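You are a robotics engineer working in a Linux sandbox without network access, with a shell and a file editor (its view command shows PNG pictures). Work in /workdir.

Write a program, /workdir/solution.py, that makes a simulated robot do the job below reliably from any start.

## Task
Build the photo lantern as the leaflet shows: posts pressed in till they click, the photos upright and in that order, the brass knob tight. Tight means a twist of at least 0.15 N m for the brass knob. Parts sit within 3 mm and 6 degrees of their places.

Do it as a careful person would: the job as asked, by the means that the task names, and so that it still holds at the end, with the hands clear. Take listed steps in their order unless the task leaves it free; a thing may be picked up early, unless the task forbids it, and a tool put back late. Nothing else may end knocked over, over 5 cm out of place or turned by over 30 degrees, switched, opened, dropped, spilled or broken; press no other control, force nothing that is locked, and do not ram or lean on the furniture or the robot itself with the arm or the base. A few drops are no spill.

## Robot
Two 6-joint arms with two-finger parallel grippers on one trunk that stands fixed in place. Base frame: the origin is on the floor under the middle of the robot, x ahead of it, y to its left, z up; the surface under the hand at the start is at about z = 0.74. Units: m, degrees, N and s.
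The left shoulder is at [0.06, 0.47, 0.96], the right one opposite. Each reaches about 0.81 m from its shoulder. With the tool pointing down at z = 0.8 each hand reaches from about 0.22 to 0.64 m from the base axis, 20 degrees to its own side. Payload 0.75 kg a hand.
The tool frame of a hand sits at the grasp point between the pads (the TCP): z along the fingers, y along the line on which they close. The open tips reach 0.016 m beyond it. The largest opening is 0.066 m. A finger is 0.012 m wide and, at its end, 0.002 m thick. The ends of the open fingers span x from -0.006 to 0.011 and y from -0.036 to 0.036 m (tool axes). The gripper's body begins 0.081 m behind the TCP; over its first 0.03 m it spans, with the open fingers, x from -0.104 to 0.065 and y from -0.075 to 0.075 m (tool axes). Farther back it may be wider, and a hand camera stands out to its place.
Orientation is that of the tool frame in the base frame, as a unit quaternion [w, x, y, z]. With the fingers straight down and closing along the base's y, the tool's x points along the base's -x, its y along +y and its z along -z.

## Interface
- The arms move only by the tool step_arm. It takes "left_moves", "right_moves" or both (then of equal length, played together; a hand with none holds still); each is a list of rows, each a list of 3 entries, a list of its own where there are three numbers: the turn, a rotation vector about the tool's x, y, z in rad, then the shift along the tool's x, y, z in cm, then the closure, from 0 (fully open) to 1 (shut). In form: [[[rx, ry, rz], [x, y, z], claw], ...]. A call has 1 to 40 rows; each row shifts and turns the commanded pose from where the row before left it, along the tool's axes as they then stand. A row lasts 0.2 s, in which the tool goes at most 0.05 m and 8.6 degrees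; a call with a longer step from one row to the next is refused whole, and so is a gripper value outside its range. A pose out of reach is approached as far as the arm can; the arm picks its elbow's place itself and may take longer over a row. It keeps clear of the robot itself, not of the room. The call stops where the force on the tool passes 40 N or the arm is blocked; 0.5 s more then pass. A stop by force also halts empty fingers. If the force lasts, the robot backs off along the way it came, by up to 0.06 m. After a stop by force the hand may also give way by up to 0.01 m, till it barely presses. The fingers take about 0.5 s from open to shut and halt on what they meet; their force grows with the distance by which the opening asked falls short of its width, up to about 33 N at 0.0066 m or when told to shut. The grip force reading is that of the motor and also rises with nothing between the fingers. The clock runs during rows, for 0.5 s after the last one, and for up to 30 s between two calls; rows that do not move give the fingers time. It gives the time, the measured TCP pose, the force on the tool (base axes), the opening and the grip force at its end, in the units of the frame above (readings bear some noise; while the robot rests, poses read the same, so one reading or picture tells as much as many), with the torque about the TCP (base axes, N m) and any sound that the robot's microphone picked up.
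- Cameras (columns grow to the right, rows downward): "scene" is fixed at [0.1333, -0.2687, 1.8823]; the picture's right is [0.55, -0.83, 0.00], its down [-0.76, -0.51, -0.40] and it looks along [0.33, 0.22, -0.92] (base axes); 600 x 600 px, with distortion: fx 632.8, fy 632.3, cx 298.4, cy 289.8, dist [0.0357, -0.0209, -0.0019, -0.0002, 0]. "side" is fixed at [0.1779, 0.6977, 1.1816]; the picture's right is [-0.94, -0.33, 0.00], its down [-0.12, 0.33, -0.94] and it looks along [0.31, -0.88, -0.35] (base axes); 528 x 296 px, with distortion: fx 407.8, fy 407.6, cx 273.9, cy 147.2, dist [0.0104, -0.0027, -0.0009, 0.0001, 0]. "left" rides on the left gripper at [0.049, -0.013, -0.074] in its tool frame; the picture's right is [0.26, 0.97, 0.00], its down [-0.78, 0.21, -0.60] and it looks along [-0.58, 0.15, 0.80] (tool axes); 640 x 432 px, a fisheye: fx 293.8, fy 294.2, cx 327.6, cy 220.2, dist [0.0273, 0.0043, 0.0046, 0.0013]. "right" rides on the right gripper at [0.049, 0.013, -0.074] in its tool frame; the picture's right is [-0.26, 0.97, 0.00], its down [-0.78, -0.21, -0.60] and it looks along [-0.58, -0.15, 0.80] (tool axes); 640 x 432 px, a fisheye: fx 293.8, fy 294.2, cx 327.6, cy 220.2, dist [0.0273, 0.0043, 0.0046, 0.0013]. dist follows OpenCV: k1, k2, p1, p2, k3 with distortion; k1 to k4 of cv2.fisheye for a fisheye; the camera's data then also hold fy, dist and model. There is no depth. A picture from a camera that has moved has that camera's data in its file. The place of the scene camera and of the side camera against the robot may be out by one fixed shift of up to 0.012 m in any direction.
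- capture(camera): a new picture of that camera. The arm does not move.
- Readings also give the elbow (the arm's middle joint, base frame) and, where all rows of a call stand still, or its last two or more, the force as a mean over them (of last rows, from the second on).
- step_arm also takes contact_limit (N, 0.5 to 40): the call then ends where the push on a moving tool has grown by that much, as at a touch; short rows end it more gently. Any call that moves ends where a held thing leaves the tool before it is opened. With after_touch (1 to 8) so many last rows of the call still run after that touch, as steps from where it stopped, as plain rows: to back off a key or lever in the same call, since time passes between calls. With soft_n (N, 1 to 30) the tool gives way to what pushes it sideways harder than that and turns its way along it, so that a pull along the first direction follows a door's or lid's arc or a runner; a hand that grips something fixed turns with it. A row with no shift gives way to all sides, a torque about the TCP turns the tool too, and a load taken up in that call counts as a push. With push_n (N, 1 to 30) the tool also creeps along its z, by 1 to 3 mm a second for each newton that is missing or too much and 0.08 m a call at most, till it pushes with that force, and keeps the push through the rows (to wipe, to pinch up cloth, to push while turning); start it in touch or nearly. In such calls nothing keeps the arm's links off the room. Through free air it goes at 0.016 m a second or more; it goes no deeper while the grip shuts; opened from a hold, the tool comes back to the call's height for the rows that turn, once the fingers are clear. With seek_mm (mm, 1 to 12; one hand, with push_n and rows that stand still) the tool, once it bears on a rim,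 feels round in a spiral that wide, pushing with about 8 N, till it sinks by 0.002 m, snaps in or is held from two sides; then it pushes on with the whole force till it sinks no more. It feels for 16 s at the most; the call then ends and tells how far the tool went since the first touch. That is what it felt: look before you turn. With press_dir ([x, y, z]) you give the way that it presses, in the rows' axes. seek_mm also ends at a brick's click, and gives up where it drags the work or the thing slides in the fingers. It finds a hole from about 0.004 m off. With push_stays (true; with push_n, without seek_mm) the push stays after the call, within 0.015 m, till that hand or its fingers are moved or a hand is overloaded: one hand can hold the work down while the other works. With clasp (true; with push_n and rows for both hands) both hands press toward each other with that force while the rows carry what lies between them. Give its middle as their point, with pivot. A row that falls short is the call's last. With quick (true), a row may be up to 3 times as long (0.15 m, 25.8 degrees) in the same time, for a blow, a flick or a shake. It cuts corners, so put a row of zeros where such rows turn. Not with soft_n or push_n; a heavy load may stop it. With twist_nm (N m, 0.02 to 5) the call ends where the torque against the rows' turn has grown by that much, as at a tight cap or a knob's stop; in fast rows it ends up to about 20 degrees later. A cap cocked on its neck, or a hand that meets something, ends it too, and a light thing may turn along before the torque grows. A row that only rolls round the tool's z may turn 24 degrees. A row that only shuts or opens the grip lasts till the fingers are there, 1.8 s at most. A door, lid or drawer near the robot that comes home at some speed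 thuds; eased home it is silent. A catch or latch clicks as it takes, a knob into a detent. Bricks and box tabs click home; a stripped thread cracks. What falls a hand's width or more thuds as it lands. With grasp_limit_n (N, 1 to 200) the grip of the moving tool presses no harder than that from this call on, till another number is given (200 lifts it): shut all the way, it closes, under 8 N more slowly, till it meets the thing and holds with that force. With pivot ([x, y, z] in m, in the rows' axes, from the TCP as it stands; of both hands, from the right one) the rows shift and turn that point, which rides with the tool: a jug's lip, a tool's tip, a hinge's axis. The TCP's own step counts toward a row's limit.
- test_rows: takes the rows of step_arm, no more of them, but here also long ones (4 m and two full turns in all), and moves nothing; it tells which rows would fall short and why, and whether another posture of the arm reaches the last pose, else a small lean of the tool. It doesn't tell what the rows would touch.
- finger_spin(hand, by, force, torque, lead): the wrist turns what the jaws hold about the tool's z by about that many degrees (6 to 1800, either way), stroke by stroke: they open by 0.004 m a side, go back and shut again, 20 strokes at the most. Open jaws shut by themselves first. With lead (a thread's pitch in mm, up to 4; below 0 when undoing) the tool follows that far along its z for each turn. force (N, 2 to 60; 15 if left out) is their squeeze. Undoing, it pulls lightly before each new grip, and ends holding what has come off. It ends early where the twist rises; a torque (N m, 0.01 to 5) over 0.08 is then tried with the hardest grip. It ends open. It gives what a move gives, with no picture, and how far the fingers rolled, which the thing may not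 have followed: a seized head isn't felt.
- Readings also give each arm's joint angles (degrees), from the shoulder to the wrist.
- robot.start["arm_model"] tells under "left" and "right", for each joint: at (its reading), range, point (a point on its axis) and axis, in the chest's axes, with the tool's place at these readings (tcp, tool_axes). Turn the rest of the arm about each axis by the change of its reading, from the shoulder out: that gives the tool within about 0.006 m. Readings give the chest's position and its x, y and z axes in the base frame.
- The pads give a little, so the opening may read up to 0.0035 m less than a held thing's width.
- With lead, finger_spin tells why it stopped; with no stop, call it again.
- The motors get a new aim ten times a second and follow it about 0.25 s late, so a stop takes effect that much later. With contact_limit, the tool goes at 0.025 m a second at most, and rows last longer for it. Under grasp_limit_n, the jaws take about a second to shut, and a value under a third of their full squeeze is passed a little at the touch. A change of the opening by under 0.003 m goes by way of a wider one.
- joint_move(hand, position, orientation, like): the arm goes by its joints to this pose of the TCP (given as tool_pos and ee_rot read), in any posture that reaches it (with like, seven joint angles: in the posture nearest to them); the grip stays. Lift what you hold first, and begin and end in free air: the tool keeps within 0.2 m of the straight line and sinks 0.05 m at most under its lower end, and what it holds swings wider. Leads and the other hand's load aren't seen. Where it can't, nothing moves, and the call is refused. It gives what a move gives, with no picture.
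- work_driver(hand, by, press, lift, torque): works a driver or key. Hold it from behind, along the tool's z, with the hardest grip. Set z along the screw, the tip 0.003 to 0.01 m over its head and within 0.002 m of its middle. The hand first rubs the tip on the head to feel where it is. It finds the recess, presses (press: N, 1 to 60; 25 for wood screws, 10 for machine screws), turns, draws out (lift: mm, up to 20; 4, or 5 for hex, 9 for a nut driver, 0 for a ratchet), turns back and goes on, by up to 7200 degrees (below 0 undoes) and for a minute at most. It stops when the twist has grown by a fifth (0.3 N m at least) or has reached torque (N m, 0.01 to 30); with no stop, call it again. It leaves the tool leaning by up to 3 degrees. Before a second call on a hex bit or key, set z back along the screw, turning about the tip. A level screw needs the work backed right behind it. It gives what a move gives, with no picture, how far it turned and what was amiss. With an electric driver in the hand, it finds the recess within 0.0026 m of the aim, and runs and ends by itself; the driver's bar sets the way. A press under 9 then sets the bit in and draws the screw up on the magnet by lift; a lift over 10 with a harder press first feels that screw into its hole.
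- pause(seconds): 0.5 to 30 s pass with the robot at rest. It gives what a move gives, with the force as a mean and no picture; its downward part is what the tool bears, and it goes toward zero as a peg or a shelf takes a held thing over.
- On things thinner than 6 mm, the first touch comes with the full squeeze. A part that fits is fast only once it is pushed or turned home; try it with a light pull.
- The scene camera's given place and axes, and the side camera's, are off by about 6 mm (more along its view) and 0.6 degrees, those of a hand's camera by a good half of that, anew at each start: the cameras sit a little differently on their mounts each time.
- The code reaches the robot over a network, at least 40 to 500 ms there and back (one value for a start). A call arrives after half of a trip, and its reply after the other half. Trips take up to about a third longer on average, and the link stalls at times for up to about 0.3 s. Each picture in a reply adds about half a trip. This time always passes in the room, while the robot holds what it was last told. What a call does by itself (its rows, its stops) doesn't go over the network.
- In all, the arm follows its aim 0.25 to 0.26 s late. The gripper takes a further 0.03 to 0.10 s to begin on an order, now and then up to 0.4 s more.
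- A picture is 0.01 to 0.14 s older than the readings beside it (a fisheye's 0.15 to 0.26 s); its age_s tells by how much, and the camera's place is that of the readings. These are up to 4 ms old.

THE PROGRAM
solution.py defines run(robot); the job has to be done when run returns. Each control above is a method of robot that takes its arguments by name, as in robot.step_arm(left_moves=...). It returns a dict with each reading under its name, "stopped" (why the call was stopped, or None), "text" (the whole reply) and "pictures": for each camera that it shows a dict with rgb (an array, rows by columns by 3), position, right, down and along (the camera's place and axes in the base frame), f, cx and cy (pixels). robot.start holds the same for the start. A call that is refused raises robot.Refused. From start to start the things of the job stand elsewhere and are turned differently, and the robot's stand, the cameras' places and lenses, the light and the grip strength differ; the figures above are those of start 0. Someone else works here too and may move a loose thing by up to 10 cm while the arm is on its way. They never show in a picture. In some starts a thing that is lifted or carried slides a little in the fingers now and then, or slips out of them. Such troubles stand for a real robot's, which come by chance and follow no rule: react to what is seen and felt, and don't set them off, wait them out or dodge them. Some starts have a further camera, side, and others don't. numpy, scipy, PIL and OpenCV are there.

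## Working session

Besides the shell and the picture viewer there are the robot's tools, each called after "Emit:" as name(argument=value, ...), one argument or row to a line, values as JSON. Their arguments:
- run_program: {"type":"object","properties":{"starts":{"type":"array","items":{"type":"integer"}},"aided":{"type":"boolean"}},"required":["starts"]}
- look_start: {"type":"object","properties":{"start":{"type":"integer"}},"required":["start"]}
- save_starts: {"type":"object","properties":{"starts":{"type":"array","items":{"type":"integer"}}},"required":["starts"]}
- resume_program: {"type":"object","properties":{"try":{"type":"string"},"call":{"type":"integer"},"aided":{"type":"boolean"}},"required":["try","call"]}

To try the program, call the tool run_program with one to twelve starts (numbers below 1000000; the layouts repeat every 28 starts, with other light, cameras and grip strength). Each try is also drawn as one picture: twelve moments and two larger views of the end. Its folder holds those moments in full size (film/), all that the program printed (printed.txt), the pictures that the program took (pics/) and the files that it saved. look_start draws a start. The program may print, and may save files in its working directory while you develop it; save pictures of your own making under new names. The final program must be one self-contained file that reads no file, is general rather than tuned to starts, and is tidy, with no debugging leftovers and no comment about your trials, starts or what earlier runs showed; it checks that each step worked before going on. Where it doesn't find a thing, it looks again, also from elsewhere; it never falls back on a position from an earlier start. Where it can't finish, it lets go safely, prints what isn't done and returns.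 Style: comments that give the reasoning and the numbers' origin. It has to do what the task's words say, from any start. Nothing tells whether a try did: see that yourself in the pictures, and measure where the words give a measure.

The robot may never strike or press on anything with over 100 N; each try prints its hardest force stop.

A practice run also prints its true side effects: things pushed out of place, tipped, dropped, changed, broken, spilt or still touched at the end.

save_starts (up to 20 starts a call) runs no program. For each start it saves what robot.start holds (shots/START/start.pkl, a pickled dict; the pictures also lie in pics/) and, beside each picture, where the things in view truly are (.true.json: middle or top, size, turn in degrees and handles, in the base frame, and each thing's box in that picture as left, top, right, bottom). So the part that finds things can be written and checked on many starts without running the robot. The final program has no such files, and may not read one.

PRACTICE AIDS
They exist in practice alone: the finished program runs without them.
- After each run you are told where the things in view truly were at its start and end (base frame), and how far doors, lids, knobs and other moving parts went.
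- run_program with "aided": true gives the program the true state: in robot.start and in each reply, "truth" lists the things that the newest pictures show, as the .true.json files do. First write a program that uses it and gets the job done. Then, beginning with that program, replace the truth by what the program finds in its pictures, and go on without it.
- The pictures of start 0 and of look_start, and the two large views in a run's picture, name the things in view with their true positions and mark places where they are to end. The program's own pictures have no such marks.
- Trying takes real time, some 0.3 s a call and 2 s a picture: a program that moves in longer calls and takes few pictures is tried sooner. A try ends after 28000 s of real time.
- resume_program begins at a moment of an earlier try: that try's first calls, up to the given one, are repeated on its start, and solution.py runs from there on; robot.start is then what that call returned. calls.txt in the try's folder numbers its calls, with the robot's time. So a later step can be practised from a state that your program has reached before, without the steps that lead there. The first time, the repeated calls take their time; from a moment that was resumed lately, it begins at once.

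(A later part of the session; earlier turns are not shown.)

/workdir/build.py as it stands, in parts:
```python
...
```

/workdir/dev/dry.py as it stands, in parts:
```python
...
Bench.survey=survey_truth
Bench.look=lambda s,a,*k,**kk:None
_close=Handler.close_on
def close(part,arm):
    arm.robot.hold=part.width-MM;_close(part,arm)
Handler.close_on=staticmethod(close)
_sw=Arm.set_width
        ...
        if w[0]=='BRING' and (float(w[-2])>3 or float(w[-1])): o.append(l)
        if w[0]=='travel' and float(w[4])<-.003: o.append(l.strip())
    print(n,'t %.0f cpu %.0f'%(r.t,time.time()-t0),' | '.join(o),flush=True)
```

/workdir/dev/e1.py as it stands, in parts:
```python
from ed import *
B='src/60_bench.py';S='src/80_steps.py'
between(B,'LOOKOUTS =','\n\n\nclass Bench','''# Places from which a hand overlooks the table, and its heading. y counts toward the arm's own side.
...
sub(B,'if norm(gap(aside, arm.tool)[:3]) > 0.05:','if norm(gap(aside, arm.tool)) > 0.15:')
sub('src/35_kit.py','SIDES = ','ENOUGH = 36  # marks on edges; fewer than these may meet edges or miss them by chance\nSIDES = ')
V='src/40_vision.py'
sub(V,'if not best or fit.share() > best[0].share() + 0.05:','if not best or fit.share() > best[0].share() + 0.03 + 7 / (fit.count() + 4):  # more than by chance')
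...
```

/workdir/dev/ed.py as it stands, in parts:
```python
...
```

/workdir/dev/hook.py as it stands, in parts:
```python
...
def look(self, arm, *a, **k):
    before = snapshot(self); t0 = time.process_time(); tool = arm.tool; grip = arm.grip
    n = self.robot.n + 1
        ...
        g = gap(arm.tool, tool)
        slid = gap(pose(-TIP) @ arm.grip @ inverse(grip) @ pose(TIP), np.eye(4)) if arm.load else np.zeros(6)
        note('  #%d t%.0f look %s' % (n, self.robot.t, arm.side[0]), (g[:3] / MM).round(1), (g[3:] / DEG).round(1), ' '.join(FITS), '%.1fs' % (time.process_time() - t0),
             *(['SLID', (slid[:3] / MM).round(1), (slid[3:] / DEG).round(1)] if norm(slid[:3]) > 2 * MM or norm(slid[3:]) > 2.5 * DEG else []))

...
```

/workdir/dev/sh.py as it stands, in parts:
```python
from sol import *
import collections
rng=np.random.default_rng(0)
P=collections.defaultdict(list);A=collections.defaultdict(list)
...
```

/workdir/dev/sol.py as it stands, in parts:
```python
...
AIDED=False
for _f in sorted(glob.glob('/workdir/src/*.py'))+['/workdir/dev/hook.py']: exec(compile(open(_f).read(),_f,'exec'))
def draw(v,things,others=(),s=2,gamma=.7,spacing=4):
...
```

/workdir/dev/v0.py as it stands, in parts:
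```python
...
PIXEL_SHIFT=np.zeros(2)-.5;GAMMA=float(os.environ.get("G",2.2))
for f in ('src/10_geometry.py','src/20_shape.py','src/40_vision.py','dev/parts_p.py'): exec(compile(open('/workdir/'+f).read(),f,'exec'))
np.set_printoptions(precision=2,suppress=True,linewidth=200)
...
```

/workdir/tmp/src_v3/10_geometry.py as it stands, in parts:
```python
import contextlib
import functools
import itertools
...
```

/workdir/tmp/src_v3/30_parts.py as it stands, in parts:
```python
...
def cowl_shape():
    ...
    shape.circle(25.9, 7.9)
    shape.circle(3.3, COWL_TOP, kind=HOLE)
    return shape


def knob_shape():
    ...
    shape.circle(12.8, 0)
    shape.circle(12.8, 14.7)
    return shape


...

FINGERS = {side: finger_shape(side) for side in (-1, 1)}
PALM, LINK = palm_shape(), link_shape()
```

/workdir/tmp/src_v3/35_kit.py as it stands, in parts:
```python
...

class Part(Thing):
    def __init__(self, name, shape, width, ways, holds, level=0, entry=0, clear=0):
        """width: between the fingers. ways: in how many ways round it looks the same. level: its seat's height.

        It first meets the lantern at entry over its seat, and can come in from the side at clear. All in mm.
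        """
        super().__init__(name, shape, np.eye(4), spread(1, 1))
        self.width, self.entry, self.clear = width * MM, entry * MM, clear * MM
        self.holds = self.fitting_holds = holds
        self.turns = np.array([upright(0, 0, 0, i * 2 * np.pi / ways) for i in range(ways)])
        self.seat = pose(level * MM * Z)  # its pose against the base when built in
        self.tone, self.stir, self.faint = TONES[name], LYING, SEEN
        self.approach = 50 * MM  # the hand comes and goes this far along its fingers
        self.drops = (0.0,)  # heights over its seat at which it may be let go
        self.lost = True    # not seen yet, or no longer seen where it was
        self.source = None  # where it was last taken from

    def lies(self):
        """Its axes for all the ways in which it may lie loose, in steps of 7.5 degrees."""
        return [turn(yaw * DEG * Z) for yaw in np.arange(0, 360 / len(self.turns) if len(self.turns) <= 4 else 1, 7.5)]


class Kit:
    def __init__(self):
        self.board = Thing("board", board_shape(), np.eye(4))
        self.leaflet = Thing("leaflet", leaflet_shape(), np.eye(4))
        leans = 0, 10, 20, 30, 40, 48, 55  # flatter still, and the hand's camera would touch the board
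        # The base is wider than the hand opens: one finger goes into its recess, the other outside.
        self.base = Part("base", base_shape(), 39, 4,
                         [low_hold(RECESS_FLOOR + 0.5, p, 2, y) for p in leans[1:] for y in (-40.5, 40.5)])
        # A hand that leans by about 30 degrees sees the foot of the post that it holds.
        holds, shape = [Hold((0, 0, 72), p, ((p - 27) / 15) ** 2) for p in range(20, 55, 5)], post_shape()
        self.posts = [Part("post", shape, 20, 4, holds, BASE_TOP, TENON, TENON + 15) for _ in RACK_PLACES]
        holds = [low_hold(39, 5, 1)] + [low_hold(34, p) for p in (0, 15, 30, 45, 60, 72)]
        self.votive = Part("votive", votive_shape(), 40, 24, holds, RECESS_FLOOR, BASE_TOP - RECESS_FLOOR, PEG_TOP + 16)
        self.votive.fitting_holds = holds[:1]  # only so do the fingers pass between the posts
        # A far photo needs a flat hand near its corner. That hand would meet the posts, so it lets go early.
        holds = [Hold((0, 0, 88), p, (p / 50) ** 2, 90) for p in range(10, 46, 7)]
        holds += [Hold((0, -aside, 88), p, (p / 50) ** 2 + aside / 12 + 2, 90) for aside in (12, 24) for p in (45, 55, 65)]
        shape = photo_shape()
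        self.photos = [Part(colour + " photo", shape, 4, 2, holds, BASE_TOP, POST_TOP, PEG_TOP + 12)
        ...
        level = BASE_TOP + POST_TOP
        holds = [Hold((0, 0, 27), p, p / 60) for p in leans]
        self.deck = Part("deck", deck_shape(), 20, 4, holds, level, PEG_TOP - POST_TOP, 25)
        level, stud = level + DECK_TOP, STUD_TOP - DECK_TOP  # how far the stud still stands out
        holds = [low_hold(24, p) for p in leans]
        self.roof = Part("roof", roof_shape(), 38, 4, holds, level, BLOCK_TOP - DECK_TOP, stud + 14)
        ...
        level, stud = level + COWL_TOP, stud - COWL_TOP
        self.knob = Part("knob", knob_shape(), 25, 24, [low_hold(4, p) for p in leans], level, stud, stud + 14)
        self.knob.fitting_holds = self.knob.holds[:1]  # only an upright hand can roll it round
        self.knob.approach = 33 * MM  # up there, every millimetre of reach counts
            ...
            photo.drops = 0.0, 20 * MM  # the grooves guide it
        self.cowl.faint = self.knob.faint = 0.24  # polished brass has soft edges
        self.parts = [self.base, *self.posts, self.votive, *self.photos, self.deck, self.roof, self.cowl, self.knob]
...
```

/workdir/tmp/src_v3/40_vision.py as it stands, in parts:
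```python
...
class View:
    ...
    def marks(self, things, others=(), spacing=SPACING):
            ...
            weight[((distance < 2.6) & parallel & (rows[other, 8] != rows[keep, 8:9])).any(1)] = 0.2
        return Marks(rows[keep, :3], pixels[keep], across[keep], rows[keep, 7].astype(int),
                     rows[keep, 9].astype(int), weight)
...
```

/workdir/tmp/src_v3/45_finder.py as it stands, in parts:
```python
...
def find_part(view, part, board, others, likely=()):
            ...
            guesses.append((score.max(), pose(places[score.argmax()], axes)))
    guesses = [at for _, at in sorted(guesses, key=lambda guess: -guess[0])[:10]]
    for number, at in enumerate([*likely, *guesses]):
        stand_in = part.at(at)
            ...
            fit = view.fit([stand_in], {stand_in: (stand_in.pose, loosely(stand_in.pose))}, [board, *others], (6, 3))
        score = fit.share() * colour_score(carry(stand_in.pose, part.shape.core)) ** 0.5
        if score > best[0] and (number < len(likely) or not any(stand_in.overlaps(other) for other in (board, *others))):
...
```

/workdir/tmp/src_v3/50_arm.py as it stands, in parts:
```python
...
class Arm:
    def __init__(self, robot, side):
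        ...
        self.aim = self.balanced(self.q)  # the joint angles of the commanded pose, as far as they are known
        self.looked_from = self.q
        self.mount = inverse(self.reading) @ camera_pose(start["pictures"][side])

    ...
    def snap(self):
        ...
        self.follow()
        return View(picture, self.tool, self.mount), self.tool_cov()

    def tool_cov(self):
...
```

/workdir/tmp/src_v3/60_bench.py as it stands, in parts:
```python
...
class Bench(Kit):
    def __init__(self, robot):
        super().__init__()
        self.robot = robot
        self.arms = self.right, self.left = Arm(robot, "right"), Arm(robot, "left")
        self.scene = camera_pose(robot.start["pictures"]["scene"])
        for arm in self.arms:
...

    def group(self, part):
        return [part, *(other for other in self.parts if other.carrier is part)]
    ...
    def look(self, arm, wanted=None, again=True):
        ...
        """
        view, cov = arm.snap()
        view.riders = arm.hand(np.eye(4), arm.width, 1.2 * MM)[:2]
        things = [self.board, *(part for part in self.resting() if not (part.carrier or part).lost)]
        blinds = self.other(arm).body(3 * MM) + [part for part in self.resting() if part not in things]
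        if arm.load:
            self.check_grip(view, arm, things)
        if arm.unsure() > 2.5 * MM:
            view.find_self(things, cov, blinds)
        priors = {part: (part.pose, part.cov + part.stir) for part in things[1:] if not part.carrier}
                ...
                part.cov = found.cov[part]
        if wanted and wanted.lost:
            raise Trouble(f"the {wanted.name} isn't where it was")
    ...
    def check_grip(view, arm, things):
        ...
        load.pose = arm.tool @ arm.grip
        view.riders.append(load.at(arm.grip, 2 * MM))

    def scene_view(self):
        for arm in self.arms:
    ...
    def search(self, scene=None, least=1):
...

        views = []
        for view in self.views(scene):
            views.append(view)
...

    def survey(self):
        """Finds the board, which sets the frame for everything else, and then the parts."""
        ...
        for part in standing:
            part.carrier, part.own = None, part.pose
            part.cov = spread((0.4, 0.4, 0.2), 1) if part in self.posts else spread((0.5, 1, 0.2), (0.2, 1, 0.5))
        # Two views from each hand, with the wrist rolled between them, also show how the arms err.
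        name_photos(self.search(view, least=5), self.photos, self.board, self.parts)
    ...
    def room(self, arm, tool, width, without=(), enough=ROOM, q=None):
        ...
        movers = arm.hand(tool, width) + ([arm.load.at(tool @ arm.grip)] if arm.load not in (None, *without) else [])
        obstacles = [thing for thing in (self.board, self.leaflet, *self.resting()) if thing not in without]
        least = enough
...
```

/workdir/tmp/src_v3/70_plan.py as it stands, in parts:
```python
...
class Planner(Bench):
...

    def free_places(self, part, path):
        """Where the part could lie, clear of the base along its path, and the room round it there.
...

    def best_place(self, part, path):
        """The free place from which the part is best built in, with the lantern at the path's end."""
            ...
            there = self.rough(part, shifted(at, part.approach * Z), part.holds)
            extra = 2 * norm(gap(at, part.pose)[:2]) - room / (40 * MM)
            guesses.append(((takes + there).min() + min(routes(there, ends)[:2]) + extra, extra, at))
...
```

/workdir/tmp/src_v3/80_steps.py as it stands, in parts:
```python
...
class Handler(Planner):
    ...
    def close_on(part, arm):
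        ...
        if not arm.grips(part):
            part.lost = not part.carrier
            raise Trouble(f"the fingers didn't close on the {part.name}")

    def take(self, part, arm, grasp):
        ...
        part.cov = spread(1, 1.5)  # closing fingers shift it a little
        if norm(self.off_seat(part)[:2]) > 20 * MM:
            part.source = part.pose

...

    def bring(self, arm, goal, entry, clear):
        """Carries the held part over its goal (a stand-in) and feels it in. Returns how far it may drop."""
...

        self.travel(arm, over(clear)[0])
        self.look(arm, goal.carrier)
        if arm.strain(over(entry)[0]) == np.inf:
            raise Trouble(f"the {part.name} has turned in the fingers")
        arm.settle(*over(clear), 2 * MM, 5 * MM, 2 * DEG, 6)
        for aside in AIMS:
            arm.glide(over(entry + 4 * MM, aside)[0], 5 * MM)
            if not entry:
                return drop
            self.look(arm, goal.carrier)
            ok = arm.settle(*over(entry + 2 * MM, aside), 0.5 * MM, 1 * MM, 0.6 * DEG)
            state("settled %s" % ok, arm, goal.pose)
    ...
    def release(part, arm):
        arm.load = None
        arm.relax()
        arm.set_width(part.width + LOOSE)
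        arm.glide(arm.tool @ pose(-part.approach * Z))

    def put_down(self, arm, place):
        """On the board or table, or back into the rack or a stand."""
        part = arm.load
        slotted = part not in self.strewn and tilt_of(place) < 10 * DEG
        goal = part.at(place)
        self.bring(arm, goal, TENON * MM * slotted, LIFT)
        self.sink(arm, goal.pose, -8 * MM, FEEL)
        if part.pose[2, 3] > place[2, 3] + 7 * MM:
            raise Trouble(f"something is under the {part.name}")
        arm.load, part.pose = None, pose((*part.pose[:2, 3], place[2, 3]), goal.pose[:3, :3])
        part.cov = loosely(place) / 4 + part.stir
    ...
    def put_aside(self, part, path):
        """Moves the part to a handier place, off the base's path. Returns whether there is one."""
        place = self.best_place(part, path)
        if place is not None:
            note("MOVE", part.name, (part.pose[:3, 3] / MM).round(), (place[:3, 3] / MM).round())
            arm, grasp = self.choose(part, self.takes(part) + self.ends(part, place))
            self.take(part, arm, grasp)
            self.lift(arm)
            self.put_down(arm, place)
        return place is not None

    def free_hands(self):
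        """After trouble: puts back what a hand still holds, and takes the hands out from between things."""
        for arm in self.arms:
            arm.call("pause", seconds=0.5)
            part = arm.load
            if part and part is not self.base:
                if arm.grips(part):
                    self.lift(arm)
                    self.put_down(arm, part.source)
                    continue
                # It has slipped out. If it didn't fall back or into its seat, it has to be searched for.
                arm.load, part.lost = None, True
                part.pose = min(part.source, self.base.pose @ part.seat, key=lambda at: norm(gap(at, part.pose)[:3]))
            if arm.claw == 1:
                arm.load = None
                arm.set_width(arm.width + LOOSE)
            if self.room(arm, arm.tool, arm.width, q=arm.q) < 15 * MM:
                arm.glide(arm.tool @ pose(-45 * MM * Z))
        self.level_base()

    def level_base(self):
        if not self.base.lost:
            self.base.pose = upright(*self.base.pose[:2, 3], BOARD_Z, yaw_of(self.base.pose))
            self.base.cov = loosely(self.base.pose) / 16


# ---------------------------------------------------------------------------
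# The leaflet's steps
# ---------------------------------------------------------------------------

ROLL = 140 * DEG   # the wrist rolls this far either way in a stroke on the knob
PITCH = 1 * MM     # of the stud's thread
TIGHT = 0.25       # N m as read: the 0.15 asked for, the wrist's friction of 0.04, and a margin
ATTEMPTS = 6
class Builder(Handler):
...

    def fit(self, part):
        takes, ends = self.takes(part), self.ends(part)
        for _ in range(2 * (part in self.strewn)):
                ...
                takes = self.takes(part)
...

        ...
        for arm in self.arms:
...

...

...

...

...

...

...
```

```bash
cd /workdir && cat > tmp/e.py <<'EOF'
import sys; sys.path.insert(0,'dev')
from ed import *
# ---- vision
sub('src/40_vision.py','''        return Marks(rows[keep, :3], pixels[keep]''','''            # The board's lines are 1 mm wide, and fade from a picture as they get narrower than a pixel.
            beside = self.project(rows[keep, :3] + MM * np.cross(rows[keep, 3:6], Z)) - pixels[keep]
            weight *= np.where(rows[keep, 7] == LINE, np.interp(abs((beside * across[keep]).sum(1)), (0.3, 1), (0, 1)), 1)
        return Marks(rows[keep, :3], pixels[keep]''')
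sub('src/30_parts.py','''    shape.circle(3.3, COWL_TOP, kind=HOLE)
''','''    shape.circle(3.3, COWL_TOP, kind=HOLE)
    shape.circle(3.3, 0, kind=HOLE)
''')
sub('src/30_parts.py','''    shape.circle(12.8, 14.7)
''','''    shape.circle(12.8, 14.7)
    shape.circle(3, 0, kind=HOLE)
''')
# ---- kit
between('src/35_kit.py','class Part(Thing):','class Kit:','''class Part(Thing):
    def __init__(self, name, shape, width, ways, holds, level=0, entry=0, clear=0):
        """width: between the fingers. ways: in how many ways round it looks the same. level: its seat's height.

        It first meets the lantern at entry over its seat, and can come in from the side at clear. All in mm.
        """
        super().__init__(name, shape, np.eye(4), spread(1, 1))
        self.width, self.entry, self.clear = width * MM, entry * MM, clear * MM
        self.upright_holds = self.fitting_holds = holds
        self.tipping_holds = []  # to stand it up again
        self.turns = np.array([upright(0, 0, 0, i * 2 * np.pi / ways) for i in range(ways)])
        self.seat = pose(level * MM * Z)  # its pose against the base when built in
        self.tone, self.stir, self.faint = TONES[name], LYING, SEEN
        self.approach = 50 * MM  # the hand comes and goes this far along its fingers
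        self.drops = (0.0,)      # heights over its seat at which it may be let go
        self.tilts = (0,)        # at which it can come to rest (degrees)
        self.lost = True         # not seen yet, or no longer seen where it was
        self.fallen = False      # it has slipped out of a hand or gone missing, so it may lie in any way
        self.source = None       # where it last stood

    @property
    def toppled(self):
        return tilt_of(self.pose) > 45 * DEG

    @property
    def holds(self):
        return self.toppled and self.tipping_holds or self.upright_holds

    def may_topple(self, tilts, waist):
        """A hand that works at the board can lean by 55 degrees one way and by 44 the other: enough to tip a part over."""
        self.tilts = tilts
        self.tipping_holds = [Hold((2 * np.sign(p), 0, waist), p, 0) for p in (50, -38, 142, -130, 90, 115, -65)]

    def lies(self):
        """Its axes for all the ways in which it may lie loose."""
        standing = np.arange(0, 360 / len(self.turns), 7.5) if len(self.turns) <= 4 else [0]
        return [tipped(yaw, tilt) for tilt in (self.tilts if self.fallen else [0])
                for yaw in (range(0, 360, 15) if tilt % 180 else standing)]


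def tipped(yaw, tilt):
    return turn(yaw * DEG * Z) @ turn(tilt * DEG * Y)


''')
sub('src/35_kit.py','holds = [low_hold(39, 5, 1)] + [low_hold(34, p) for p in (0, 15, 30, 45, 60, 72)]','holds = [low_hold(31, 5.5, 0.3), low_hold(34, 72)] + [low_hold(22, p) for p in (0, 15, 30, 45, 60)]')
sub('src/35_kit.py','holds = [Hold((0, 0, 88), p, (p / 50) ** 2, 90) for p in range(10, 46, 7)]','''holds = [Hold((0, 6, z), p, (p / 50) ** 2 + (z - 76) / 8, 90)
                 for p, z in ((10, 76), (17, 76), (24, 76), (31, 76), (38, 82), (45, 88))]''')
sub('src/35_kit.py','aside / 12 + 2, 90)','aside / 12 + 3, 90)')
sub('src/35_kit.py','Hold((0, 0, 27), p, p / 60)','low_hold(16, p)')
sub('src/35_kit.py','low_hold(24, p)','low_hold(23.2, p)')
sub('src/35_kit.py','[low_hold(4, p)','[low_hold(2.5, p)')
sub('src/35_kit.py','self.knob.holds[:1]','self.knob.upright_holds[:1]')
sub('src/35_kit.py','''        self.cowl.faint =''','''        for post in self.posts:
            post.may_topple((0, 90), 62)
        self.votive.may_topple((0, 90), 24)
        self.cowl.may_topple((0, 90, 170), 4)
        self.knob.may_topple((0, 90, 180), 7.3)
        self.cowl.faint =''')
sub('src/35_kit.py','''        # The base is wider than''','''        # Every hold is as deep as there is room for, so that a part that slides a little stays in the hand.
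        # The base is wider than''')
# ---- finder
sub('src/45_finder.py','''        score = fit.share() * colour_score''','''        if part.fallen:  # it may lean on something
            fit = view.track([stand_in], loosely(stand_in.pose), spread(2, 5), [board, *others])
        score = fit.share() * colour_score''')
sub('src/45_finder.py','''    guesses = [at for _, at in sorted(guesses, key=lambda guess: -guess[0])[:10]]
''','''    guesses = [at for _, at in sorted(guesses, key=lambda guess: -guess[0])]
    guesses = [at for tilt in part.tilts for at in [at for at in guesses if round(tilt_of(at) / DEG) == tilt][:10]]
''')
# ---- bench
between('src/60_bench.py','''        view, cov = arm.snap()''','''        if arm.unsure()''','''        view, cov = arm.snap()
        other = self.other(arm)
        things = [self.board, *(part for part in self.resting() if not (part.carrier or part).lost)]
        blinds = other.body(3 * MM) + [part for part in self.parts if part not in (*things, arm.load)]
        if arm.load:
            self.check_grip(view, arm, things)
            view.riders.append(arm.load.at(arm.grip, 2 * MM))
''')
sub('src/60_bench.py','''        if wanted and wanted.lost:''','''        if other.load:
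            self.check_grip(view, other, things + other.body(1.2 * MM))
        if wanted and wanted.lost:''')
between('src/60_bench.py','''        view.riders.append(load.at(arm.grip, 2 * MM))''','''    def scene_view''','''
    def close_up(self, thing, arms):
        """A look at the thing from where one of these hands sees most of its edges, if there is such a place."""
        places = []
        for arm, heading, pitch, distance in itertools.product(arms, range(0, 360, 20), (0, 20, 40, 60), (0.2, 0.26, 0.34)):
            # The camera sees best past the fingers about 22 degrees off their line.
            in_sight = arm.mount[:3, 3] + turn(-22 * DEG * Y) @ Z * distance
            tool = pose(thing.middle - 10 * MM * Z, tipped(heading, -pitch) @ DOWN) @ pose(-in_sight)
            places.append((arm.strain(tool) + 1, arm, tool))
        best = np.inf, None, None
        for cost, arm, tool in [(0, arm, arm.tool) for arm in arms] + sorted(places, key=lambda place: place[0]):
            if cost < min(best[0], MARGINAL):
                hiding = [other for other in (self.board, *self.resting()) if not getattr(other, "lost", False)]
                marks = arm.imagined_view(tool).marks([thing], hiding + self.other(arm).body())
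                cost += 3e4 * thing.radius / (marks.weight.sum() + 1e-3)
                if cost < best[0] and self.room(arm, tool, OPEN, enough=2 * ROOM, q=arm.solve(tool)[0]) > 1.6 * ROOM:
                    best = cost, arm, tool
        cost, arm, tool = best
        note("   close up", round(cost, 1), arm and (arm.side, (tool[:3, 3] / MM).round()))
        if cost < 4 * MARGINAL:
            if tool is not arm.tool:
                self.travel(arm, tool, OPEN)
            return self.look(arm)

''')
between('src/60_bench.py','''        views = []
        for view in self.views(scene):''','''    def survey''','''        def find(view, part, likely):
            others = [self.leaflet, *(other for other in self.parts if not (other.carrier or other).lost)]
            if len(self.group(part)) > 1:
                return find_lantern(view, self.group(part), [self.board, *others])
            return find_part(view, part, self.board, others, [likely, self.landing(part)] if part.fallen else [likely])

        views = []
        for view in self.views(scene):
            views.append(view)
            for part in [part for part in found if part.lost]:
                now = find(view, part, part.pose)
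                note("   found", part.name, round(now[0], 2), now[1] is not None and ((now[1][:3, 3] / MM).round(), round(tilt_of(now[1]) / DEG)))
                if part.fallen and now[0] > 0.15:  # only a view from close by shows how it lies
                    with contextlib.suppress(Trouble):
                        now = find(self.close_up(part.at(now[1]), self.arms) or view, part, now[1])
                    note("   close", part.name, round(now[0], 2), now[1] is not None and ((now[1][:3, 3] / MM).round(), round(tilt_of(now[1]) / DEG)))
                found[part] = max(found[part], now, key=lambda both: both[0])
                accept(part, part.faint + 0.07)
            if not any(part.lost for part in found) and len(views) >= least:
                break
        for part in found:  # a doubtful find is tested from close by before the hand closes
            accept(part, 0.2)
        return views

    def landing(self, part):
        """Where the part comes to rest if it is let go over its seat. The knob stays on top of the thread."""
        return shifted(self.base.pose @ part.seat, part.entry * Z * (part is self.knob))

''')
sub('src/50_arm.py','''        return View(picture, self.tool, self.mount), self.tool_cov()
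''','''        self.view = View(picture, self.tool, self.mount)
        self.view.riders = self.hand(np.eye(4), self.width, 1.2 * MM)[:2]
        return self.view, self.tool_cov()

    def imagined_view(self, tool):
        """The camera with the open hand at that pose; its picture means nothing."""
        view = copy.copy(self.view)
        view.anchor, view.riders = tool, self.hand(np.eye(4), OPEN)[:2]
        return view
''')
sub('src/50_arm.py','''        self.looked_from = self.q
        self.mount''','''        self.view, self.looked_from = None, self.q
        self.mount''')
sub('src/10_geometry.py','import functools','import copy\nimport functools')
EOF
python3 tmp/e.py
```

```text
(no output)
```

```bash
cd /workdir && cat > tmp/e.py <<'EOF'
import sys; sys.path.insert(0,'dev')
from ed import *
B='src/60_bench.py';S='src/80_steps.py';P='src/70_plan.py'
sub(B,'''    def group(self, part):''','''    def placed(self):
        """The things whose places are known."""
        return [self.board, *(part for part in self.resting() if not (part.carrier or part).lost)]

    def group(self, part):''')
sub(B,'''        other = self.other(arm)
        things = [self.board, *(part for part in self.resting() if not (part.carrier or part).lost)]
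''','''        other, things = self.other(arm), self.placed()
''')
between(B,'    def close_up(','''        cost, arm, tool = best''','''    def close_up(self, thing, arms, nearest=0.2):
        """A look at the thing from where one of these hands sees it largest, if there is such a place."""
        places = []
        for arm, heading, pitch, far in itertools.product(arms, range(0, 360, 20), (0, 20, 40, 60), (1, 1.3, 1.7)):
            # The camera sees best past the fingers about 22 degrees off their line.
            in_sight = arm.mount[:3, 3] + turn(-22 * DEG * Y) @ Z * nearest * far
            tool = pose(thing.middle - 10 * MM * Z, tipped(heading, -pitch) @ DOWN) @ pose(-in_sight)
            places.append((arm.strain(tool) + 2, arm, tool))
        best = np.inf, None, None
        for cost, arm, tool in [(0, arm, arm.tool) for arm in arms] + sorted(places, key=lambda place: place[0]):
            if cost < min(best[0], MARGINAL):
                pixels = arm.imagined_view(tool).marks([thing], self.placed() + self.other(arm).body(), 2).pixels
                area = cv2.contourArea(cv2.convexHull(pixels.astype(np.float32))) if len(pixels) else 0
                cost += (2800 * thing.radius) ** 2 / (area + 1)  # about 3 for a full view from close by
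                if cost < best[0] and self.room(arm, tool, OPEN, enough=2 * ROOM, q=arm.solve(tool)[0]) > 1.6 * ROOM:
                    best = cost, arm, tool
''')
sub(B,'''            others = [self.leaflet, *(other for other in self.parts if not (other.carrier or other).lost)]
''','''            others = [self.leaflet, *self.placed()[1:]]
''')
sub(B,'''                if part.fallen and now[0] > 0.15:''','''                part.fallen |= now[0] < part.faint + 0.07 and len(views) >= least
                if part.fallen and now[0] > 0.15:''')
sub('src/35_kit.py',"# it has slipped out of a hand or gone missing, so it may lie in any way","# it has slipped out of a hand or isn't seen upright, so it may lie in any way")

# ---- planning
between(P,'    def free_places(','    def best_place(','''    def free_places(self, part, path, axes=np.eye(3)):
        """Where the part could lie, clear of the base along its path, and the room round it there.

        These are on the board, or in line with it near its ends, where parts of the kit may lie anyway.
        """
        others = [self.board, self.leaflet, *(other for other in self.parts if other is not part)]
        others += [self.base.at(at) for at in path]
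        half = abs(part.shape.skin @ axes[:2].T).max() + 8 * MM
        for x, y in itertools.product(np.arange(-0.15, 0.151, 0.025), np.arange(-0.5, 0.501, 0.025)):
            if abs(x) + half < BOARD_HALF[0] * MM and abs(abs(y) - BOARD_HALF[1] * MM) > half:
                at = laid(part.shape, self.board.pose @ pose((x, y, 0), axes), self.board)
                room = min(part.at(at).distance(other, 80 * MM) for other in others)
                if room > 15 * MM:
                    yield at, room

    def handy_places(self, part, arm, axes, count):
        """A few free places, apart from each other, with plenty of room and at an easy reach."""
        def cost(place):
            at, room = place
            return abs(norm((at[:3, 3] - arm.shoulder)[:2]) - 0.35) + 0.3 * norm(gap(at, part.pose)[:2]) - 2 * room

        chosen = []
        for at, _ in sorted(self.free_places(part, [], axes), key=cost):
            if len(chosen) < count and all(norm(gap(at, other)[:2]) > 60 * MM for other in chosen):
                chosen.append(at)
        return chosen

    def best_tipping(self, part):
        """Where to put a toppled part next: upright, or else on its side in a way from which it can be stood up."""
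        takes, best = self.takes(part), (np.inf, None)
        for i, arm in enumerate(self.arms):
            if takes[i].min() < best[0]:
                stands = self.handy_places(part, arm, np.eye(3), 4) if part in self.strewn else [part.source]
                ends = [self.ends(part, at)[i] for at in stands]
                best = cheapest([best, *(((takes[i] + end).min(), at) for end, at in zip(ends, stands))])
                for yaw in range(0, 360, 45):
                    if stands and takes[i].min() + 2 * RELAY < best[0]:
                        for at in self.handy_places(part, arm, tipped(yaw, 90), 2):
                            there = self.ends(part, at)[i]
                            best = cheapest([best, ((takes[i] + there).min() + (there + ends).min() + RELAY, at)])
        note("   tipping cost", round(best[0], 1))
        return best[1]

''')
sub(P,'room / (40 * MM)','min(room / (40 * MM), 1)')

# ---- steps
sub(S,'''        if norm(self.off_seat(part)[:2]) > 20 * MM:
''','''        if norm(self.off_seat(part)[:2]) > 20 * MM and (part in self.strewn or not part.fallen):
''')
between(S,'''        self.travel(arm, over(clear)[0])''','''            ok = arm.settle(*over(entry + 2''','''        self.travel(arm, over(clear)[0])
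        self.inspect(arm, goal.carrier)
        if arm.strain(over(entry)[0]) == np.inf:
            raise Trouble(f"the {part.name} has turned in the fingers")
        arm.settle(*over(clear), 2 * MM, 5 * MM, 2 * DEG, 6)
        for misses, aside in enumerate(AIMS):
            arm.glide(over(entry + 4 * MM, aside)[0], 5 * MM)
            if not entry:
                return drop
            self.inspect(arm, goal.carrier, misses > 1)
''')
sub(S,'''    def bring(self''','''    def inspect(self, arm, wanted, in_doubt=False):
        """A look at the held part. A hand sees its photo only edge-on, so then the other hand looks too."""
        self.look(arm, wanted)
        if in_doubt or arm.load in self.photos:
            with contextlib.suppress(Trouble):
                self.close_up(arm.load, [self.other(arm)], 0.26)

    def bring(self''')
between(S,'''        place = self.best_place(part, path)''','''    def level_base''','''        place = self.best_place(part, path)
        if place is not None:
            self.relay(part, place)
        return place is not None

    def relay(self, part, place):
        note("MOVE", part.name, (part.pose[:3, 3] / MM).round(), (place[:3, 3] / MM).round(), round(tilt_of(part.pose) / DEG), round(tilt_of(place) / DEG))
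        arm, grasp = self.choose(part, self.takes(part) + self.ends(part, place))
        self.take(part, arm, grasp)
        self.lift(arm)
        self.put_down(arm, place)

    def stand_up(self, part):
        for _ in range(3):
            if part.toppled and part.tipping_holds and (place := self.best_tipping(part)) is not None:
                self.relay(part, place)
        if part.toppled:
            raise Trouble(f"the {part.name} has fallen over and can't be stood up")

    def free_hands(self):
        """After trouble: puts back what a hand still holds, and takes the hands out from between things."""
        for arm in self.arms:
            arm.call("pause", seconds=0.5)
            part = arm.load
            if part and part is not self.base:
                if arm.grips(part):
                    self.lift(arm)
                    self.put_down(arm, part.source)
                    continue
                # It has slipped out. Till it is found, the hands keep clear of the place below.
                arm.load, part.lost, part.fallen = None, True, True
                part.pose = laid(part.shape, part.pose, self.board) if part in self.strewn else part.source
            if arm.claw == 1:
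                arm.load = None
                arm.set_width(arm.width + LOOSE)
            if self.room(arm, arm.tool, arm.width, q=arm.q) < ROOM:
                arm.glide(arm.tool @ pose(-45 * MM * Z))
        self.level_base()

''')
sub(S,'''    def fit(self, part):
''','''    def fit(self, part):
        if self.seated(part):  # it has fallen into its place
            return self.build_in(part, self.landing(part))
        self.stand_up(part)
''')
between(S,'''    def build_in(''','''    def press_home''','''    def seated(self, part):
        """Whether the part is seen in its seat. Its top is what a camera sees best."""
        top = part.shape.box[1][2] * Z
        off = carry(part.pose, top) - carry(self.landing(part), top)
        note("SEATED", off / MM, round(tilt_of(part.pose) / DEG, 1)) if norm(off) < .02 else None
        if part is self.knob:  # nowhere but on the stud could it stay up there
            return norm(off) < 8 * MM and not part.toppled
        return part not in self.posts and norm(off[:2]) < 4.5 * MM and off[2] < 2.5 * MM and tilt_of(part.pose) < 4 * DEG

    def build_in(self, part, at=None):
        """From now on the part rides on the base: in its seat, or at that pose."""
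        for arm in self.arms:
            arm.load = None
        part.carrier, part.lost = self.base, False
        part.own = part.seat if at is None else inverse(self.base.pose) @ at

''')
between(S,'''            arm.relax()
            self.look(arm, self.base)
            if self.off_seat''','''    # -- The knob.''','''            arm.relax()
            self.inspect(arm, self.base)
            if self.off_seat(part)[2] < drop + 2.5 * MM or tilt_of(part.pose) > 4 * DEG:  # askew, it would only jam
                break
        if self.off_seat(part)[2] > drop + 2.5 * MM:
            raise Trouble(f"the {part.name} sticks")
        arm.load, part.pose, part.cov = None, goal.pose, spread((1, 1, 1 + drop / MM / 2), 1)
        self.release(part, arm)
        self.look(arm, part)
        if not self.seated(part):
            raise Trouble(f"the {part.name} isn't in its seat")
        self.build_in(part)

''')
between(S,'''        self.build_in(self.knob, max(height, 0))''','''    def start_thread''','''        self.knob.own = shifted(self.knob.seat, max(height, 0) * Z)
        note("   #%d stroke" % self.robot.n, round(height / MM, 1), round(arm.q[5] / DEG), snug, arm.torque, arm.force)
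        # Once snug, the twist grows by 0.004 N m a degree, till the fingers slip. One reading may be chance.
        firm, end = 0, min(arm.q[5] + 120 * DEG, ROLL + 20 * DEG)
        while snug and firm < 3 and arm.q[5] < end:
            self.roll_to(arm, grasp, arm.q[5] + 6 * DEG, 0.2 * MM, rest=3)
            firm += arm.torque[2] > TIGHT
            note("   twist", arm.torque[2])
        return firm == 3

''')
sub(S,'TIGHT = 0.25       # N m as read: the 0.15 asked for, the wrist\'s friction of 0.04, and a margin','TIGHT = 0.205      # N m as read: the 0.15 asked for, the wrist\'s friction of 0.03, and the reading\'s noise')
sub(S,'self.build_in(knob, knob.entry)','self.build_in(knob, self.landing(knob))')
sub(S,'''            part.lost = not part.carrier
''','''            part.carrier, part.own = None, part.pose
            part.lost = part.fallen = True
''')
between(S,'''    def persist(''','''def run(robot)''','''    def give_up(self):
        """Puts down what is held, as near to a support as the hand gets, and takes the hands away."""
        with contextlib.suppress(*self.troubles):
            self.free_hands()
        for arm in self.arms:
            if part := arm.load:
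                with contextlib.suppress(*self.troubles):
                    self.sink(arm, laid(part.shape, part.pose, self.board), -8 * MM, FEEL)
                with contextlib.suppress(*self.troubles):
                    self.release(part, arm)

    def build(self):
        """Always works on the first step that isn't done. After trouble it begins anew, with empty hands."""
        steps = [("find the kit", self.survey, None), ("bring the base within reach", self.place_base, None)]
        steps += [(f"fit the {part.name}", functools.partial(self.fit, part), part) for part in self.parts[1:]]
        steps.append(("tighten the knob", self.tighten, None))
        done, failures, troubled = set(), collections.Counter(), False
        while open_steps := [(name, step) for name, step, part in steps if not (part.carrier if part else step in done)]:
            name, step = open_steps[0]
            if failures[step] == ATTEMPTS:
                self.give_up()
                break
            try:
                if troubled:
                    self.free_hands()
                if done and any(part.lost for part in self.parts):
                    self.search()
                step()
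                done.add(step)
                troubled = False
            except self.troubles as trouble:
                note("TROUBLE", self.robot.n, name, trouble)
                print(f"{name}: {trouble}")
                failures[step] += 1
                troubled = True
        for arm in self.arms:
            with contextlib.suppress(*self.troubles):
                self.park(arm)
        print("Not done: " + ", ".join(name for name, _ in open_steps) if open_steps else "The lantern is built.")


''')
sub(B,'''        self.robot = robot
''','''        self.robot, self.troubles = robot, (Trouble, robot.Refused)
''')
sub('src/10_geometry.py','import contextlib','import collections\nimport contextlib')
sub('dev/hook.py','''    before = snapshot(self); t0 = time.process_time(); tool = arm.tool; grip = arm.grip''','''    holder = arm if arm.load else self.other(arm)
    before = snapshot(self); t0 = time.process_time(); tool = arm.tool; grip = holder.grip''')
sub('dev/hook.py','''gap(pose(-TIP) @ arm.grip @ inverse(grip) @ pose(TIP), np.eye(4)) if arm.load''','''gap(pose(-TIP) @ holder.grip @ inverse(grip) @ pose(TIP), np.eye(4)) if holder.load''')
sub('dev/hook.py','''*(['SLID', (slid[:3] / MM).round(1), (slid[3:] / DEG).round(1)] if norm(slid[:3]) > 2 * MM or norm(slid[3:]) > 2.5 * DEG else [])''','''*(['SLID' if norm(slid[:3]) > 2.8 * MM or norm(slid[3:]) > 2.5 * DEG else 'seen', (slid[:3] / MM).round(1), (slid[3:] / DEG).round(1)] if holder.load else [])''')
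sub('dev/dry.py','Bench.look=lambda s,a,*k,**kk:None','''Bench.look=lambda s,a,*k,**kk:None
_in=Arm.__init__
def init(s,r,side):
    _in(s,r,side);s.view=View(r.start['pictures'][side],s.tool,s.mount)
Arm.__init__=init''')
sub('dev/dry.py',"        if w[0]=='travel'","        if w[0]=='close' and float(w[2])>8: o.append(l.strip().replace('array',''))\n        if w[0]=='travel'")
EOF
python3 tmp/e.py && cd dev && export OMP_NUM_THREADS=1 && timeout 500 python3 dry.py 4 -v | grep -E "close|TAKE|BRING|TROUBLE|Error|line|^4" | sed 's/  */ /g; s/array//' | tr '\n' ';' | cut -c1-2500
```

```text
TAKES {};TAKE base ('right', 10) 0;TAKE post ('right', 30) 10;BRING post 0.02 0.0;TAKE post ('right', 25) 26;BRING post 0.01 0.0;TAKE post ('right', 25) 42;BRING post 0.03 0.0;TAKE post ('right', 25) 58;BRING post 0.02 0.0;TAKE votive ('right', 5) 74;BRING votive 1.15 0.0;TAKE green photo ('left', 31) 89;BRING green photo 0.98 0.0; close up 5.3 ('right', ([243., 10., 982.])); close up 3.2 ('right', ([243., 10., 981.])); close up 6.6 ('right', ([243., 10., 981.]));TAKE blue photo ('left', 10) 114;BRING blue photo 0.1 0.0; close up 5.3 ('right', ([ 360., -125., 1037.])); close up 3.5 ('right', ([ 360., -125., 1037.])); close up 7.6 ('right', ([ 356., -149., 859.]));TAKE orange photo ('left', 10) 140;BRING orange photo 0.1 0.0; close up 5.4 ('right', ([150., -27., 982.])); close up 3.2 ('right', ([150., -27., 982.])); close up 6.8 ('right', ([150., -27., 982.]));TAKE white photo ('left', 31) 165;BRING white photo 0.95 0.0; close up 5.4 ('right', ([ 334., -236., 982.])); close up 3.2 ('right', ([ 334., -236., 982.])); close up 6.8 ('right', ([ 338., -213., 914.]));TAKE deck ('left', 20) 192;BRING deck 0.04 0.0;TAKE roof ('right', 10) 209;BRING roof 0.57 0.0;TAKE cowl ('right', 40) 229;BRING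 cowl 0.29 0.0;TAKE knob ('right', 0) 247;BRING knob 1.3 0.0;4 t 617 cpu 30 SPOT 7.51 (([362., -24.]), -14, []);
```

```bash
cd /workdir/dev && export OMP_NUM_THREADS=1 && cat > t.py <<'EOF'
from sol import *
r=Replay('018_start12');b=bench_for(r)
p=r.start['pictures']['scene'];v=View(p,camera_pose(p))
def grid(v):
    im=(255*(v.rgb[...,::-1]/255.)**.55).astype(np.uint8).copy()
    for z,c in((.74,(0,0,255)),(.85,(0,255,0))):
        for x in (0,.1,.2):
            for y in np.arange(-.6,.61,.025):
                q=v.project(np.array([x,y,z]))
                if carry(inverse(v.camera),np.array([x,y,z]))[2]>0: cv2.circle(im,tuple(q.astype(int)),1,c,-1)
    return im
ims=[grid(v)]
n,side,before,after=r.looks[3];restore(b,after);arm=getattr(b,side);r.n=n
v=View(r.capture(side)['pictures'][side],arm.tool,arm.mount);ims.append(np.pad(grid(v),((0,168),(0,0),(0,0))))
cv2.imwrite('/workdir/tmp/a.png',np.hstack(ims))
EOF
python3 t.py
```

```text
(no output)
```

View /workdir/tmp/a.png

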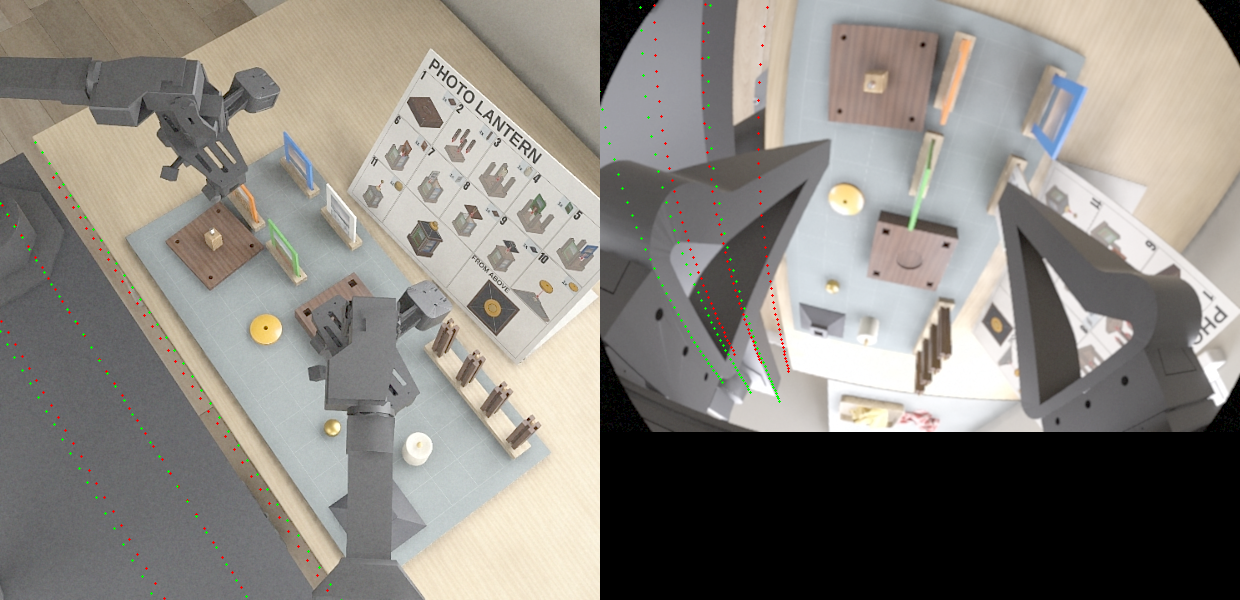

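```bash
cd /workdir && cat > tmp/e.py <<'EOF'
import sys; sys.path.insert(0,'dev')
from ed import *
B='src/60_bench.py'
sub('src/30_parts.py','''FINGERS = {''','''def trunk_shape():
    """The slab that carries both arms, seen from midway between the shoulders."""
    shape = Shape()
    shape.solid(square(135, -115, half_y=620) + square(135, -220, half_y=620))
    return shape


FINGERS = {''')
sub(B,'''        self.scene = camera_pose(''','''        self.trunk = Thing("trunk", trunk_shape(), pose((self.left.shoulder + self.right.shoulder) / 2))
        self.scene = camera_pose(''')
sub(B,'(self.board, self.leaflet, *self.resting()) if','(self.board, self.leaflet, self.trunk, *self.resting()) if')
EOF
python3 tmp/e.py && cd dev && export OMP_NUM_THREADS=1 && cat > tip.py <<'EOF'
"""Dry run of standing toppled parts up."""
import sys
argv=sys.argv[1:];sys.argv=sys.argv[:1]
exec(open('dry.py').read())
rng=np.random.default_rng(int(argv[0]))
for k in range(int(argv[1])):
    n=int(rng.integers(28));r=Fake(n);b=bench_for(r);survey_truth(b)
    for a in b.arms: b.park(a)
    b.base.pose=b.spots()[0][1];b.give_seats(np.array(square(CORNER, BASE_TOP)) * MM,0)
    part,tilt=[(b.votive,90),(b.knob,90),(b.knob,180),(b.cowl,170),(b.posts[1],90)][k%5]
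    for p in b.parts[1:b.parts.index(part)]: b.build_in(p)
    part.source=part.pose
    while 1:
        c=part.source[:3,3]+rng.random()*(b.base.pose[:3,3]-part.source[:3,3])+rng.normal(size=3)*.04
        part.pose=laid(part.shape,pose(c,tipped(yaw:=rng.random()*360,tilt)),b.board)
        if (room:=min(part.distance(o,.1) for o in b.placed() if o is not part))>0.002 and norm(b.off_seat(part)[:2])>.07: break
    part.fallen=True;LOG.clear();t0=time.time();at=(part.pose[:2,3]*1000).round()
    try: b.stand_up(part);res='ok'
    except Trouble as e: res=str(e)[-25:]
    print(n,part.name,tilt,at,round(yaw),'room',round(room*1000),res,'%.0fs'%(time.time()-t0),[l.split()[-1] if 'tipping' in l else l.split()[3] for l in LOG if 'tipping' in l or l.startswith('TAKE')],flush=True)
EOF
(timeout 560 python3 tip.py 0 15 > ../tmp/d0.txt 2>&1 &  timeout 560 python3 tip.py 1 15 > ../tmp/d1.txt 2>&1; wait); cat ../tmp/d[01].txt | tr -d "',"
```

```text
23 votive 90 [ 375. -102.] 5 room 6 ok 6s [3.3 90) 0.3 50)]
17 knob 90 [ 365. -178.] 259 room 89 ok 2s [0.3 38)]
8 knob 180 [ 395. -198.] 202 room 23 ok 6s [4.1 142) 0.3 50)]
0 cowl 170 [ 343. -291.] 45 room 27 ok 7s [4.2 142) 0.9 38)]
21 post 90 [ 549. -140.] 133 room 11 ok 3s [4.4 90) 0.8 65)]
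8 votive 90 [507. -68.] 99 room 5 ok 5s [3.4 115) 0.3 50)]
26 knob 90 [ 423. -123.] 111 room 47 ok 6s [3.1 115) 0.3 50)]
19 knob 180 [271. -99.] 60 room 4 ok 6s [3.9 130) 0.4 50)]
19 cowl 170 [188. -63.] 128 room 6 ver and cant be stood up 1s [inf inf inf]
11 post 90 [505. -97.] 225 room 10 ok 1s [0.5 65)]
8 votive 90 [500. -60.] 220 room 8 ok 2s [12.1 50)]
16 knob 90 [ 350. -296.] 303 room 100 ok 2s [0.2 38)]
15 knob 180 [238.  49.] 217 room 3 ver and cant be stood up 1s [inf inf inf]
2 cowl 170 [400.  66.] 261 room 2 ok 6s [25.1 142) 0.2 38)]
12 post 90 [ 448. -108.] 307 room 17 ver and cant be stood up 0s [inf inf inf]
13 votive 90 [ 378. -110.] 250 room 17 ok 2s [0.4 38)]
14 knob 90 [429.  55.] 218 room 8 ok 7s [4.9 115) 0.8 38)]
6 knob 180 [490. -33.] 264 room 20 ok 10s [4.0 142) 0.3 50)]
22 cowl 170 [ 489. -171.] 27 room 3 ok 7s [14.7 142) 0.6 38)]
24 post 90 [464. -48.] 12 room 16 ok 2s [3.3 115) 0.2 50)]
26 votive 90 [244.  69.] 14 room 7 ok 0s []
15 knob 90 [222.  88.] 18 room 18 ver and cant be stood up 1s [inf inf inf]
2 knob 180 [456. -74.] 111 room 11 ok 5s [3.8 142) 0.3 50)]
13 cowl 170 [ 480. -156.] 99 room 6 ok 7s [13.9 142) 0.3 38)]
14 post 90 [ 545. -104.] 202 room 3 ok 1s [0.3 65)]
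22 votive 90 [575. 142.] 200 room 7 ver and cant be stood up 0s [inf inf inf]
24 knob 90 [ 414. -121.] 152 room 3 ok 6s [4.4 115) 0.3 50)]
27 knob 180 [441.  60.] 57 room 5 no free way 3s [26.2 142)]
25 cowl 170 [361. 122.] 333 room 4 ok 8s [4.5 130) 0.2 38)]
19 post 90 [455. -77.] 7 room 9 ok 2s [4.0 115) 1.1 65)]
```

```bash
cd /workdir && cat > tmp/e.py <<'EOF'
import sys; sys.path.insert(0,'dev')
from ed import *
between('src/45_finder.py','def laid(','def likeness','''def laid(shape, at, board):
    """That pose let down on the board or on the table, or tilted across the board's edge."""
    skin = carry(at, shape.skin)
    low = skin[:, 2].min()
    middle = np.r_[carry(at, sum(shape.box) / 2)[:2], low]
    out, slope, level = beyond_board(board, middle), 0.0, BOARD_Z
    if norm(out):
        foot = (skin[skin[:, 2] < low + MM] - middle) @ out / norm(out) + norm(out)
        slope = (BOARD_Z - TABLE_Z) / foot.max() if foot.min() < 0 and foot.max() > 20 * MM else 0
        level = BOARD_Z - slope * norm(out) if slope else TABLE_Z
    tilt = turn(np.cross(Z, out) / (norm(out) + 1e-9) * np.arctan(slope))
    return pose((*middle[:2], level), tilt) @ shifted(at, -middle)


''')
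EOF
python3 tmp/e.py; cat > tmp/exp.py <<'EOF'


def _run(robot):
    self = Builder(robot)
    self.survey()
    rng = np.random.default_rng(int(abs(robot.start['left_tool_pos'][1]) * 1e4))
    def tru(part):
        t = [t for t in robot.truth if part.name in t['name'].split()[-1]]
        t = min(t, key=lambda t: norm(np.array(t['centre']) - part.middle)) if t else None
        note('TRUTH', part.name, t and (t['centre'], t.get('tilt')), part.middle.round(3) * 1000, round(tilt_of(part.pose) / DEG), part.lost)
    for part in (self.votive, self.knob, self.cowl, self.posts[0]):
        try:
            costs = self.takes(part) + np.array([tilt_of(h.tool) * 3 for h in part.holds])
            arm, grasp = self.choose(part, costs)
            self.take(part, arm, grasp); self.lift(arm)
            at = self.handy_places(self.votive, arm, np.eye(3), 1)[0]
            tool = pose(at[:3, 3] + (.09 + .06 * (part.name == 'post')) * Z, tipped(np.arctan2(*(at[:3, 3] - arm.shoulder)[1::-1]) / DEG, rng.uniform(15, 40)) @ DOWN)
            self.travel(arm, tool)
            arm.set_width(OPEN); arm.set_width(0)
        except Trouble as e:
            note('TROUBLE in set-up', e)
        for attempt in range(3):
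            try:
                self.free_hands()
                if any(p.lost for p in self.parts): self.search()
                tru(part)
                self.stand_up(part)
                tru(part)
                break
            except Trouble as e:
                note('TROUBLE', robot.n, e); tru(part)
        if part.lost:
            part.lost = False
EOF
python3 build.py dev tmp/exp.py
```

```text
2399 lines
```

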